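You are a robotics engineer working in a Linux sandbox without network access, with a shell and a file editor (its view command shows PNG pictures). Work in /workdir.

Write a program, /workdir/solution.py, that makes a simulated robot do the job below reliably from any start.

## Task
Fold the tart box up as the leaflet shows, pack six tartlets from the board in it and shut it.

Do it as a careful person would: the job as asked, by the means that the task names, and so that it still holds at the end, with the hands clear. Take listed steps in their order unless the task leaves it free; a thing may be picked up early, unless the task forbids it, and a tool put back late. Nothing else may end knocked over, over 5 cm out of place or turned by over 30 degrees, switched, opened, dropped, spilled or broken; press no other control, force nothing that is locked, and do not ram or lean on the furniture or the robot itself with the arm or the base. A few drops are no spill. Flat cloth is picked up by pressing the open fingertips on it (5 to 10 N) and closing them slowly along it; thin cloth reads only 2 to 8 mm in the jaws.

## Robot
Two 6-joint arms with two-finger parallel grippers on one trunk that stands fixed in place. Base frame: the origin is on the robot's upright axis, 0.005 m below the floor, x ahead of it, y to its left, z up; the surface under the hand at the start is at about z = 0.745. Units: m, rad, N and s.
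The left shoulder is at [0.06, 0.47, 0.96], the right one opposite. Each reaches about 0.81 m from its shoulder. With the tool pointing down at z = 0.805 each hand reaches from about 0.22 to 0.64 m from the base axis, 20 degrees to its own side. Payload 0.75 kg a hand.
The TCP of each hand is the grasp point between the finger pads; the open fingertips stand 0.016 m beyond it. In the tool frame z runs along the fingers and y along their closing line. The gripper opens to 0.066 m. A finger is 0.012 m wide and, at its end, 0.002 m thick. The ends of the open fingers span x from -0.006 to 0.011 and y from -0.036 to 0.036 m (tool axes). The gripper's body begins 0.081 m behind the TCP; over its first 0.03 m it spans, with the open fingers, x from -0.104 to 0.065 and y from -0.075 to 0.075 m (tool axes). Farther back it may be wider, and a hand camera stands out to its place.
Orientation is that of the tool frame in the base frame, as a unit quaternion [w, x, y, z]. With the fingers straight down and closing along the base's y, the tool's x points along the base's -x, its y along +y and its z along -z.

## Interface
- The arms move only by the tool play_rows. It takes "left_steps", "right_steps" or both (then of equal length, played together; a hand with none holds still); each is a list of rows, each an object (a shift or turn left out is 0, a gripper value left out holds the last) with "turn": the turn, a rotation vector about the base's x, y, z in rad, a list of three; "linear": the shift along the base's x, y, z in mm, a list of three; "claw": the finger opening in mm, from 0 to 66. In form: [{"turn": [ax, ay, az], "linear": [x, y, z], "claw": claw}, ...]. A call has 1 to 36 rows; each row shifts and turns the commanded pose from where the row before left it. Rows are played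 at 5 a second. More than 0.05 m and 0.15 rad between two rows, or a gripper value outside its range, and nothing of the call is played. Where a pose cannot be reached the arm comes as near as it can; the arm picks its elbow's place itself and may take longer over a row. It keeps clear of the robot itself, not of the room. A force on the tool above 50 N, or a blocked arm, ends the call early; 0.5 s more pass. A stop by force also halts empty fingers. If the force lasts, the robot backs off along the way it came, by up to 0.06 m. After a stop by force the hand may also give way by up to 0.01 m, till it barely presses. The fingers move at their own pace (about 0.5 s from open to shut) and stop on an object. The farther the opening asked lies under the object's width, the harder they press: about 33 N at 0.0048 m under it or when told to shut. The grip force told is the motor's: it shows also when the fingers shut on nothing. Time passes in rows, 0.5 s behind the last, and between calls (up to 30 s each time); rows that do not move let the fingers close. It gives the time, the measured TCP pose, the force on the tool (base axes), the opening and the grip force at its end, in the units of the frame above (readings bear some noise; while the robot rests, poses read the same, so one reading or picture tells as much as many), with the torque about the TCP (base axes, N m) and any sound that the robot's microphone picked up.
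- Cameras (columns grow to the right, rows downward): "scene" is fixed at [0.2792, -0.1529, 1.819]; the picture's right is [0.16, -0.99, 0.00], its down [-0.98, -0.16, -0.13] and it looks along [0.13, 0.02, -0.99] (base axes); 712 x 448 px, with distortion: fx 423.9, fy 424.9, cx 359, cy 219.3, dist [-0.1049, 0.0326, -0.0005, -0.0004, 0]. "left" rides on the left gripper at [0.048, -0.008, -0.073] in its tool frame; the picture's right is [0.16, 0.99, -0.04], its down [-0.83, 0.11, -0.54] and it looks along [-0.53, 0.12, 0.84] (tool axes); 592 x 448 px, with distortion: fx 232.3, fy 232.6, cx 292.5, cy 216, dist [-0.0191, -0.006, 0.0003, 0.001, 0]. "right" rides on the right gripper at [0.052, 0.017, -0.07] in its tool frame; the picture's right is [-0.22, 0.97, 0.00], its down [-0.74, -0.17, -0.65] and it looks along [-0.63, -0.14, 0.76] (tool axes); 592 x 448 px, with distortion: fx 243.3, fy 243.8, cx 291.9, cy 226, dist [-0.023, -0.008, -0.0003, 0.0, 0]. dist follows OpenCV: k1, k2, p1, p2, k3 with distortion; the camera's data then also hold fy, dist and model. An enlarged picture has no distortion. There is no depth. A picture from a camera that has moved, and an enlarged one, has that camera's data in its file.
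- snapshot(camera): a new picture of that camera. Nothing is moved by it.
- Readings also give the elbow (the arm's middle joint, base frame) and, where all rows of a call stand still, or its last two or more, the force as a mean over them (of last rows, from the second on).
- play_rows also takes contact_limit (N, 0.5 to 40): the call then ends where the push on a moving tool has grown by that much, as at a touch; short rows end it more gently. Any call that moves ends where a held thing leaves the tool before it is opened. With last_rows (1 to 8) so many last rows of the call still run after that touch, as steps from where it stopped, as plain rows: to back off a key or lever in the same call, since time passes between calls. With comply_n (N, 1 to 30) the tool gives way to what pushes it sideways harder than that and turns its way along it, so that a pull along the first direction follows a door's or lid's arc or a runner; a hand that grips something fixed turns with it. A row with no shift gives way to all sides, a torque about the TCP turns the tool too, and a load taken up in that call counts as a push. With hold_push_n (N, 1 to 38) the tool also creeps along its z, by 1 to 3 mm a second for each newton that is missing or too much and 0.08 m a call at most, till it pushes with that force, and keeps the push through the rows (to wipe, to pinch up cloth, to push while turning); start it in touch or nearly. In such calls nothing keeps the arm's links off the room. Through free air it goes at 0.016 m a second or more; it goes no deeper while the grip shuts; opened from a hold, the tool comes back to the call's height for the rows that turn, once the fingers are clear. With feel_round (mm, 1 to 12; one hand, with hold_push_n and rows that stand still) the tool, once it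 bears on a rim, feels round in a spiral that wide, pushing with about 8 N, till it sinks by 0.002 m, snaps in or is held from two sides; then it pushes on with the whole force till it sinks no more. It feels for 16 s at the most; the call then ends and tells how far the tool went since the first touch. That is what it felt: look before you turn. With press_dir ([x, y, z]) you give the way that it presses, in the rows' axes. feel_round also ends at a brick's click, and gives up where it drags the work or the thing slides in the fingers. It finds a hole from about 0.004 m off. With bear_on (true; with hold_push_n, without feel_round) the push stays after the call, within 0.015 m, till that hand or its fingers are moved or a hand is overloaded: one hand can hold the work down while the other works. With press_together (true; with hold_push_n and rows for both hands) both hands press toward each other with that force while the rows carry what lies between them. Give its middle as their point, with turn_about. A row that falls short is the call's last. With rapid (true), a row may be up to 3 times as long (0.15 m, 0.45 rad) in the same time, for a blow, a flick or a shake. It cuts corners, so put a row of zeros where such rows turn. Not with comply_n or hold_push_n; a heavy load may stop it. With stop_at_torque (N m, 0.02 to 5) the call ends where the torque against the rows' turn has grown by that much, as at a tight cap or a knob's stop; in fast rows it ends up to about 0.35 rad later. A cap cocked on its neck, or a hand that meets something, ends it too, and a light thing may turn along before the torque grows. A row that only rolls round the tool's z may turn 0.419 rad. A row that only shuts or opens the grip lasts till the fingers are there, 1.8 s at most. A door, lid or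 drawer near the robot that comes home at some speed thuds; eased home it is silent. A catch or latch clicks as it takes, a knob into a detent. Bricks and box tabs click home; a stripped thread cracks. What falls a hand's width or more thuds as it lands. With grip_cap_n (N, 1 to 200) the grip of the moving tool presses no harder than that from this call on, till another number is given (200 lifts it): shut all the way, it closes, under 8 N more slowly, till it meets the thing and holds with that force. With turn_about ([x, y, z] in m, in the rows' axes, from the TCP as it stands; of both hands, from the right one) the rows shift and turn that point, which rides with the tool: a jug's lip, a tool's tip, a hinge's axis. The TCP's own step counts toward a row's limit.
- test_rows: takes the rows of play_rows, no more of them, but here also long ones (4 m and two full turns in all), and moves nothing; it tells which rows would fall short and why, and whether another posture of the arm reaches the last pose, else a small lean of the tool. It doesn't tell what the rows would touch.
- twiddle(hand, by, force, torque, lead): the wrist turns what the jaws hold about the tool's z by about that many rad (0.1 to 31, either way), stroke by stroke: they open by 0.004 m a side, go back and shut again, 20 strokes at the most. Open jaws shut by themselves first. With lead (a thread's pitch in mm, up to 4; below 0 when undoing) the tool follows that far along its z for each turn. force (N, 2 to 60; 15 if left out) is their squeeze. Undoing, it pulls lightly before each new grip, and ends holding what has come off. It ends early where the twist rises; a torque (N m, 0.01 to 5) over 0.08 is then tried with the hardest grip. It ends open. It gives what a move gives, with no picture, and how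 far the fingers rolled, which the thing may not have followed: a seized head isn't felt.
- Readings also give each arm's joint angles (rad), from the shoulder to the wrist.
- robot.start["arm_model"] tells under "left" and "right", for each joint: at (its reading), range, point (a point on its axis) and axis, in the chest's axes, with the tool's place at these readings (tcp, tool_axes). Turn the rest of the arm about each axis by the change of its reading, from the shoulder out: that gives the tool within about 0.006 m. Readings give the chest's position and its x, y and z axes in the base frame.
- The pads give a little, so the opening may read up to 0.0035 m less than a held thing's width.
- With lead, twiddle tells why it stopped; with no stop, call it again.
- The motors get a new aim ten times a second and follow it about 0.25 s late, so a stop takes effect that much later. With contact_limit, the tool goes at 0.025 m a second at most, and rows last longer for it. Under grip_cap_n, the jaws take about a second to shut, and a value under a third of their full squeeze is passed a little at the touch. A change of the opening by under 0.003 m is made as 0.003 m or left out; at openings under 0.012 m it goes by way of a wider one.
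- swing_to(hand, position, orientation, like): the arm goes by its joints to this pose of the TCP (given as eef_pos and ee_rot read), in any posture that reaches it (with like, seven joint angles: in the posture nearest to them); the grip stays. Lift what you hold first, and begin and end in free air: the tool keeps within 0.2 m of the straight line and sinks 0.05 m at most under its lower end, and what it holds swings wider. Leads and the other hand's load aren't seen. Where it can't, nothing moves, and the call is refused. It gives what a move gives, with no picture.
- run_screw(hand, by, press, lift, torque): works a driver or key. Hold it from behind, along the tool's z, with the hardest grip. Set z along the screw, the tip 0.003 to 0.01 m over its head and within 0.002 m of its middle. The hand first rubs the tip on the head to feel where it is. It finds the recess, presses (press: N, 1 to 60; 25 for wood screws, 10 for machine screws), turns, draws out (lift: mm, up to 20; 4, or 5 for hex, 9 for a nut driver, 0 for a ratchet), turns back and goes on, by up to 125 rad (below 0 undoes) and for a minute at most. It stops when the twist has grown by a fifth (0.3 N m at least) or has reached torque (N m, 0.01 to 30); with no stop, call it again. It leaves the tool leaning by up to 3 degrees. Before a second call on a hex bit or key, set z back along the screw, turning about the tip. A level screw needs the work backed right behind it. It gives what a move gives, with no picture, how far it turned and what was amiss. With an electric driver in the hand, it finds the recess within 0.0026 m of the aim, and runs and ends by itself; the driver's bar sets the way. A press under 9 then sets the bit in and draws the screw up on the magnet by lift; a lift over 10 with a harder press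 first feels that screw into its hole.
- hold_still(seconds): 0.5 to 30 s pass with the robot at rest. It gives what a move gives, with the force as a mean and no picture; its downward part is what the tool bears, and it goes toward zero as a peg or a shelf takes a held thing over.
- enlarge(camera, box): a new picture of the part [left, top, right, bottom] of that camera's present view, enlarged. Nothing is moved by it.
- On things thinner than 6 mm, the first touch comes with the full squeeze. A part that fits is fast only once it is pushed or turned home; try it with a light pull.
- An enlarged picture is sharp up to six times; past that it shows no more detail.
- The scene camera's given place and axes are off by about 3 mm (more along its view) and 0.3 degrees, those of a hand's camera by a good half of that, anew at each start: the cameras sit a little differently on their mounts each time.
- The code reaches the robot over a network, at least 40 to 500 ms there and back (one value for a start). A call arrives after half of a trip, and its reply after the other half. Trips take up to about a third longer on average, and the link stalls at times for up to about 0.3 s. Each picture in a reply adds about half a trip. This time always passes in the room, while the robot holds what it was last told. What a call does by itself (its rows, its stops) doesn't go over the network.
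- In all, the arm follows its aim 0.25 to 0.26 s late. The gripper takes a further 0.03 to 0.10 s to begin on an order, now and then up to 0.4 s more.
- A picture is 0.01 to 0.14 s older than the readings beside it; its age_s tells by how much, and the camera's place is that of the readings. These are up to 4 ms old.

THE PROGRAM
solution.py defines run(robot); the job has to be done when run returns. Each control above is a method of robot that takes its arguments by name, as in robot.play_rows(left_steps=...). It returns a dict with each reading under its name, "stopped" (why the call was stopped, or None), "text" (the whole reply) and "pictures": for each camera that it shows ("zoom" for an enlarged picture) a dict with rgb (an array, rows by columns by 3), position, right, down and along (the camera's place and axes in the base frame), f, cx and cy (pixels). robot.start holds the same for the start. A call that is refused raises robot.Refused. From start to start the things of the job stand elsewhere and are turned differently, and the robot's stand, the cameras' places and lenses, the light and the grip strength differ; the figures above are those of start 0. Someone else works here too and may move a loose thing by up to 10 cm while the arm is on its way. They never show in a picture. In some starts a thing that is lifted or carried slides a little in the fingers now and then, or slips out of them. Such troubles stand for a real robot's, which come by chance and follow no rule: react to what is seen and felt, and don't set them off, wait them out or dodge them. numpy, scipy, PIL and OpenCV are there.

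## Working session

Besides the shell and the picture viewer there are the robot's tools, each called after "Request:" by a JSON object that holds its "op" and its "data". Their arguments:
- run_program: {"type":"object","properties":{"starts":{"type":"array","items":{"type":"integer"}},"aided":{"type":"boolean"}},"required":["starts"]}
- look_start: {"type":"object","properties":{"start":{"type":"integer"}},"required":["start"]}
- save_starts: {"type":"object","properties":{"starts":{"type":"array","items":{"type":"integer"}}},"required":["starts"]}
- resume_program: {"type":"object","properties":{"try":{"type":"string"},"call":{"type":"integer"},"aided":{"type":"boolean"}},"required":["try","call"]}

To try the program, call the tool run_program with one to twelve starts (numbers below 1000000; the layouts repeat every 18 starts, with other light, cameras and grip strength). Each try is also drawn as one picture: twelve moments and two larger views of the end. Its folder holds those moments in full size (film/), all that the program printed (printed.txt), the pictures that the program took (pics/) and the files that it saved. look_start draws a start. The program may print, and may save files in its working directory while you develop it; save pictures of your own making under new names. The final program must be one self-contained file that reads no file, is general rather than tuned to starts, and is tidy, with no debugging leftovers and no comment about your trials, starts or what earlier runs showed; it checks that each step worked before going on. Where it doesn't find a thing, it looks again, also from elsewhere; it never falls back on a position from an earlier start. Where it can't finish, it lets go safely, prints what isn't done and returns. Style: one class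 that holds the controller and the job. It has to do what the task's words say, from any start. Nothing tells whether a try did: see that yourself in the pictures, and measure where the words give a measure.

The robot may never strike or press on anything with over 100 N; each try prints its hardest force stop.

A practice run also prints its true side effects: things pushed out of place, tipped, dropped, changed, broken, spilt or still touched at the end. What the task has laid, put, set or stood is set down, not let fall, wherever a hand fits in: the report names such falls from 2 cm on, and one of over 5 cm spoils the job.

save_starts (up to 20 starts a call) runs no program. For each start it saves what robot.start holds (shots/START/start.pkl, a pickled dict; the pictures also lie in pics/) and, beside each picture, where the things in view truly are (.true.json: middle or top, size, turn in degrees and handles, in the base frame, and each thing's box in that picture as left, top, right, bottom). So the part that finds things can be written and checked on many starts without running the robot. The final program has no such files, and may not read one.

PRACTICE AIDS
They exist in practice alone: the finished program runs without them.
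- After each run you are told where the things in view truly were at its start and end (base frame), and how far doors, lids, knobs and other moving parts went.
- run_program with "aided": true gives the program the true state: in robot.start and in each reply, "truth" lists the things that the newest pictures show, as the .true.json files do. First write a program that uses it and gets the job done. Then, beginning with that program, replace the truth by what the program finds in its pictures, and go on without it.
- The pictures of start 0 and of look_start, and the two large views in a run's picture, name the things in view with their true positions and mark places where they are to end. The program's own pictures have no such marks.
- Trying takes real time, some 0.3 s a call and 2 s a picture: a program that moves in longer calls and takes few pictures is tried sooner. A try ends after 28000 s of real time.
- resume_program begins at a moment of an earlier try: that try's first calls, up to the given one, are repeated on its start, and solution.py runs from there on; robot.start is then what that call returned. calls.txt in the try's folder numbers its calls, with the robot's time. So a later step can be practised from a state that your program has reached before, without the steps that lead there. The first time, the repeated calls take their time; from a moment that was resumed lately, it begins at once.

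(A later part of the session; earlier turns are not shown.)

```bash
cd /workdir && cat > fl.sh <<'E'
#!/bin/bash
# fl.sh run from to : compact log between two patterns
for d in /workdir/runs/$1*; do echo "# ${d##*/}"; sed -n "/$2/,/$3/p" $d/out.txt | grep -v 'left the tool' | sed 's/_front_wall//; s/_inner_wall//; s/_tabs_home//; s/_far_ear//; s/)([^)]*) F/) F/; s/ z([^)]*) y([^)]*)//' | cut -c1-${4:-150}; done
E
chmod +x fl.sh; for s in 0 12 16 9; do ./fl.sh 095_start$s 'take_over_front_wall: R' 'mark front' | head -16; done; grep -c seat_far runs/095*/out.txt; grep -h 'roll_front_wall: R' runs/095*/out.txt | cut -c1-170
```

```text
# 095_start0
138 take_over: R(-123.2 -113.7 107.3) F(3 8 -4) g28.3/0 box=(-1 6 -1) lfe=100 iw=16 rfe=97
140 look (-2 5 -1)  249/51 box=0 lfe=98 wt=93 iw=17
143 tuck: L(60.3 -68.4 17.5) F(-3 2 13) g22.7/4 box=(2 -3 1) ls=91 lfe=91 fw=90 wt=98 iw=58 rfe=91
144 tuck: L(58.5 -79.3 17.6) F(-3 3 4) g8.5/22 box=0 ls=88 lfe=90 wt=71 iw=109 rfe=90 rs=88
  !! ['heard: click, click']
145 tuck: L(59.0 -79.9 16.1) F(1 0 18) g8.5/23 ls=89 wt=81 iw=100 rs=89
146 tuck: L(54.8 -83.9 55.8) F(1 0 -4) g24.5/0 iw=98
148 look (1 -2 -0) fw~89 204/105 
== mark front 148 t=469
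# 095_start12
136 take_over: R(-72.0 -120.4 107.9) F(4 7 -4) g27.8/0 fw=82 wt=87 iw=27
138 look (-2 -0 0)  246/8 fw=84 iw=30 rs=90
139 tuck: L(57.2 -64.8 14.4) F(-2 2 11) g24.6/5 box=(2 -3 -0) lfe=90 fw=90 wt=98 iw=58 rfe=90
140 tuck: L(57.8 -68.8 15.5) F(-7 5 3) g21.4/31 box=(2 -4 1) fw=89 wt=94 iw=65
141 tuck: L(57.9 -71.2 16.3) F(-3 3 3) g18.9/30 ls=89 wt=86 iw=79 rs=89
142 tuck: L(57.3 -73.0 14.8) F(-1 2 5) g17.3/24 box=(2 -4 -0) wt=81 iw=86
143 tuck: L(57.9 -77.0 15.0) F(3 -3 5) g12.8/29 ls=88 wt=72 iw=102 rs=88
144 tuck: L(57.1 -79.5 15.1) F(-1 0 1) g8.3/30 box=(2 -2 -0) fw=90 wt=70 iw=110
145 tuck: L(57.0 -79.7 14.6) F(-3 3 15) g8.3/30 wt=72 iw=108
146 tuck: L(61.0 -83.9 56.1) F(0 -1 -4) g24.3/0 wt=73 iw=106
148 look (-0 -2 -0) fw~91 313/23 box=(2 0 0)
152 press: L(-1.2 -78.5 52.2) F(-3 1 10) g59.5/0 ls=89 wt=76 iw=103 rs=89
  !! ['heard: click, click']
153 press: L(-1.0 -78.0 51.4) F(-2 1 16) g59.5/0 wt=80 iw=99
154 press: L(2.8 -80.3 101.5) F(-0 -1 -4) g59.8/0 iw=98
# 095_start16
148 take_over: R(-78.0 -124.2 107.6) F(3 6 -4) g28.1/0 iw=27 fw=84 lfe=89
150 look (-1 1 0)  244/28 wt=90 fw=85
153 tuck: L(56.5 -67.6 17.8) F(-6 4 15) g22.7/2 iw=58 wt=98 fw=90 lfe=90 rfe=90
154 tuck: L(57.8 -71.3 17.8) F(-6 6 6) g19.8/31 box=(3 -4 1) iw=65 wt=95 fw=89
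155 tuck: L(57.7 -72.4 18.0) F(-7 5 4) g18.7/31 iw=72 wt=90 ls=89 rs=89
156 tuck: L(57.1 -72.7 18.2) F(-5 4 6) g18.0/30 box=(2 -3 -0) iw=76 wt=87
157 tuck: L(57.3 -73.5 18.1) F(-6 5 6) g17.3/31 box=(3 -3 -0) iw=80 wt=85
158 tuck: L(56.5 -76.0 18.5) F(-6 5 5) g13.7/30 box=(2 -2 -0) iw=97 wt=74 ls=88 rs=88
159 tuck: L(56.4 -80.8 17.5) F(1 0 19) g8.3/31 iw=109 wt=71 fw=90
160 tuck: L(63.5 -84.2 62.0) F(-0 -1 -4) g24.1/0 iw=108 wt=70
162 look (1 -2 -1) fw~90 371/25 box=0
166 press: L(0.5 -80.2 52.1) F(-2 0 12) g59.8/1 
167 press: L(0.7 -80.1 52.1) F(-2 2 19) g59.8/0 iw=107
168 press: L(0.5 -80.1 52.1) F(-1 1 24) g59.8/0 
169 press: L(0.6 -80.0 52.0) F(-3 3 28) g59.8/0 wt=71
# 095_start9
134 take_over: R(-97.3 -115.9 106.6) F(7 5 -5) g27.6/0 fw=88 wt=97 iw=16 ls=91 rfe=91
136 look (-1 2 0)  218/33 lfe=93 rfe=90
139 tuck: L(56.3 -70.0 14.3) F(-3 2 10) g23.0/5 box=(2 -7 0) fw=89 iw=61 lfe=90 ls=90
140 tuck: L(55.6 -72.4 14.8) F(-2 4 3) g19.6/22 box=(1 -5 0) wt=88 iw=75 ls=89 rs=89
141 tuck: L(55.6 -73.2 14.9) F(-2 5 3) g18.8/21 wt=85 iw=79
142 tuck: L(55.6 -76.1 15.6) F(-4 4 3) g15.4/24 wt=76 iw=93 ls=88 rs=88
143 tuck: L(54.2 -78.9 15.1) F(-5 6 3) g8.4/23 box=0 fw=90 wt=71 iw=110
144 tuck: L(54.3 -79.0 14.6) F(-5 6 15) g8.4/23 iw=109
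145 tuck: L(53.6 -83.4 56.1) F(-1 0 -3) g24.4/0 box=(0 -3 0) wt=70 iw=106
147 look (-1 -1 -0) fw~90 318/22 box=(1 -2 0) rlw=1 l=0 llw=0
150 press: L(-0.6 -79.5 52.2) F(-1 2 12) g59.4/0 wt=71 bw=-1
151 press: L(-0.7 -79.1 52.0) F(-0 3 18) g59.4/0 bw=0
152 press: L(-0.6 -79.2 51.9) F(0 2 24) g59.4/0 iw=105
153 press: L(-0.6 -79.2 51.7) F(-2 5 28) g59.4/0 
154 press: L(-0.6 -79.3 51.7) F(-1 2 35) g59.4/0 fw=89
runs/095_start0/out.txt:3
runs/095_start12/out.txt:6
runs/095_start16/out.txt:6
runs/095_start17/out.txt:6
runs/095_start3/out.txt:0
runs/095_start4/out.txt:3
runs/095_start6/out.txt:9
runs/095_start9/out.txt:6
124 roll_front_wall: R(-60.2 -181.9 9.5)(-65.0 -154.1 20.7) F(-2 -15 5) g28.4/2 box=(8 7 1)tilt4 ls=92 fw=-6 wt=-1 bw=-2
126 roll_front_wall: R(-59.4 -58.2 69.0)(-75.8 -32.6 82.6) F(-3 -14 21) g31.3/10 box=(7 20 6) lfe=124 fw=92 wt=40 iw=3 rfe=103
117 roll_front_wall: R(-60.7 -179.7 9.5)(-61.2 -154.9 26.7) F(-3 -11 4) g28.2/2 box=(4 3 0)tilt7 ls=92 fw=-3 wt=-1 bw=-1
119 roll_front_wall: R(-67.7 -56.9 55.7)(-71.0 -42.9 80.4) F(-0 -1 11) g26.6/0 lfe=90 ls=89 fw=90 wt=74 iw=12 rfe=115
123 roll_front_wall: R(-65.2 -178.3 9.8)(-67.5 -153.2 26.7) F(-5 -11 2) g28.4/1 box=(4 7 1)tilt8 fw=-2 bw=-1
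125 roll_front_wall: R(-67.6 -55.7 52.6)(-74.6 -40.9 76.0) F(-1 -2 11) g26.6/0 iw=11 wt=76 fw=91 lfe=94 rfe=114 ls=89
109 roll_front_wall: R(-62.0 -178.9 9.5)(-62.7 -154.0 26.5) F(-4 -10 3) g28.2/2 box=(2 4 1)tilt7 fw=-2 wt=-1
111 roll_front_wall: R(-67.9 -56.2 54.4)(-70.2 -42.2 79.2) F(-1 -2 12) g26.6/0 lfe=90 ls=89 fw=88 wt=73 iw=12 rfe=113
114 roll_front_wall: R(-62.4 -182.8 6.7)(-63.7 -158.3 23.0) F(-5 -12 6) g27.4/0 box=(6 4 0)tilt5 fw=-9 wt=-2 iw=-1 bw=-2 ls=93 lfe=82
116 roll_front_wall: R(-54.6 -62.9 66.3)(-61.4 -46.0 95.1) F(-10 -29 30) g32.1/13 box=(5 27 7) fw=92 rfe=98 wt=14 iw=-5 ls=89 lfe=152
113 roll_front_wall: R(-60.9 -181.6 10.2)(-62.2 -156.7 27.1) F(-3 -10 4) g28.1/0 box=(7 4 1)tilt8 fw=-3 wt=-1 iw=0 bw=-1
115 roll_front_wall: R(-67.2 -57.0 53.6)(-72.9 -42.6 77.5) F(-1 -3 11) g26.4/0 lfe=90 fw=90 wt=74 iw=12 ls=89 rfe=114
115 roll_front_wall: R(-59.0 -187.0 10.9)(-62.8 -161.4 25.6) F(-10 -10 5) g27.8/0 box=(6 1 0)tilt5 fw=-7 wt=-3 iw=-2 ls=93 bw=-3
117 roll_front_wall: R(-69.1 -55.7 52.1)(-82.6 -38.1 70.5) F(-4 -5 13) g26.8/0 fw=91 wt=86 iw=10 lfe=93 ls=89 rfe=113
```

```bash
cd /workdir && ./fl.sh 095_start0 'mark packed' 'mark shut'; for s in 6 17; do ./fl.sh 095_start$s 'mark back' 'mark packed' | grep -v -e look -e 'offset .a' | cut -c1-110; done
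```

```text
# 095_start0
== mark packed 390 t=1125
396 look (4 -10 -4)  197/80 box=(-0 2 0) ls=92 fw=89 wt=85 bw=26 iw=94
398 shut_lid: L(5.9 99.5 34.0) F(-3 7 5) g64.3/0 box=0 ls=91 wt=86 bw=91 iw=93 l=47
400 shut_lid: L(-2.8 87.9 36.5) F(-5 4 5) g62.1/1 box=(-7 -17 4) wt=87 bw=90 iw=92 l=60
401 look (-7 -17 4) l~61 lf~51 172/41 box=0
405 shut_lid: R(-9.0 -79.2 76.8) F(-4 -8 1) g0.0/26 box=(4 -5 -1) l=53 lf=54
406 shut_lid: L(17.1 104.3 49.0) F(-6 9 22) g59.0/0 R(-8.3 -81.6 54.7) F(1 -4 1) g0.0/25 box=(6 -5 -2) l=59 lf=69
407 shut_lid: R(-9.6 -106.7 68.0) F(5 1 -6) g0.0/25 box=(5 -4 -2) lbe=89 bw=86 l=80 lf=-6 rbe=89
408 shut_lid: L(15.7 126.4 88.1) F(-0 -1 -4) g58.9/0 box=(-0 -27 -3) bw=60 l=47 rlw=94
410 look (2 21 -3) l~44 147/214 box=(0 -47 1)
== mark shut 410 t=1179
# 095_start6
== mark back 291 t=862
goal ('packed',) [360.  180.    7.5] [20.]
tarts [] 6
transfer left 40 [409.  -22.1  12. ] 187 90 -9
holds 0.0
tarts [[-4.0, -27.0]] 6
transfer left 66 [370.5 -76.9  12. ] 187 90 -18
tarts [[-1.0, 33.0], [-4.0, -27.0]] 6
transfer left 74 [ 337.7 -141.3   12. ] 187 -60 36
tarts [[-1.0, 33.0], [-3.0, -27.0], [52.0, -28.0]] 6
transfer left 99 [506.2 -54.2  12. ] 187 -45 27
offset []
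tarts [[-1.0, 33.0], [-4.0, -27.0], [52.0, -28.0]] 6
transfer left 62 [423.4 -39.8  12. ] 187 90 -18
tarts [[-1.0, 33.0], [-4.0, -27.0], [54.0, 32.0], [52.0, -28.0]] 6
transfer left 95 [ 445.8 -118.8   12. ] 187 105 -36
holds 0.0
tarts [[-1.0, 33.0], [-4.0, -27.0], [54.0, 32.0], [52.0, -28.0]] 6
transfer left 94 [ 432.  -119.1   12. ] 187 90 -36
tarts [[-57.0, -30.0], [-1.0, 33.0], [-4.0, -27.0], [54.0, 32.0], [52.0, -28.0]] 6
transfer right 19 [ 393.  -170.5   12. ] 60 0 -9
tarts [[-56.0, -30.0], [-1.0, 33.0], [-4.0, -27.0], [54.0, 32.0], [52.0, -28.0]] 6
transfer left 43 [420.1   1.6  12. ] 7 0 -9
tarts [[-57.0, 33.0], [-56.0, -30.0], [-1.0, 33.0], [-4.0, -27.0], [54.0, 32.0], [52.0, -28.0]] 6
== mark packed 479 t=1262
# 095_start17
== mark back 259 t=836
goal ('packed',) [352.  144.   12.5] [20.]
tarts [] 6
transfer left 40 [365.8 -68.5  12. ] 192 -45 9
tarts [[1.0, -32.0]] 6
transfer left 50 [448.2 -52.6  12. ] 192 -45 18
tarts [[1.0, -32.0]] 5
transfer left 75 [550.2  -3.   12. ] 12 -30 -36
tarts [[-1.0, 33.0], [1.0, -32.0]] 5
transfer left 125 [ 399. -148.   12.] 192 90 -36
tarts [[-1.0, 33.0], [1.0, -31.0], [59.0, -35.0]] 5
transfer left 88 [ 477.1 -115.6   12. ] 192 -60 36
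offset []
tarts [[-1.0, 33.0], [1.0, -32.0], [59.0, -35.0]] 5
transfer left 58 [509.1 -23.6  12. ] 192 -45 27
tarts [[-1.0, 33.0], [1.0, -32.0], [51.0, 36.0], [59.0, -35.0]] 5
transfer right 109 [ 558.2 -103.5   12. ] 12 0 -27
tarts [[-52.0, -27.0], [-1.0, 33.0], [1.0, -32.0], [51.0, 36.0], [59.0, -35.0]] 5
TROUBLE a tartlet is out of reach ['run', 'exp', 'pack']
== mark end 409 t=1170
```

```bash
cd /workdir && wc src/* && cat mk.sh
```

```text
  156   900  6330 src/a_head.py
  126   928  6565 src/b_vis.py
  323  2267 17894 src/c_ctl.py
  154   971  8911 src/d_see.py
   65   515  4322 src/e_plan.py
  151  1104  8941 src/f_flap.py
  149   948  7979 src/g_front.py
   77   505  3958 src/h_back.py
  134   917  8041 src/i_pack.py
   35   295  2199 src/j_shut.py
 1370  9350 75140 total
#!/bin/bash
# usage: mk.sh exp.py [run-number mark]   (dev build; with run+mark embeds the saved state for resume_program)
cd /workdir; cat src/[a-w]_*.py dev/harness.py $1 > solution.py
if [ -n "$2" ]; then python3 - <<P >> solution.py
import zlib,glob,pickle,sys
d=sorted(glob.glob('runs/$2*'))[0]; b=open(d+'/state_$3.pkl','rb').read(); print('STATE=%r'%b); print(d,pickle.loads(zlib.decompress(b))['n'],file=sys.stderr)
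P
fi
python3 -m py_compile solution.py
```

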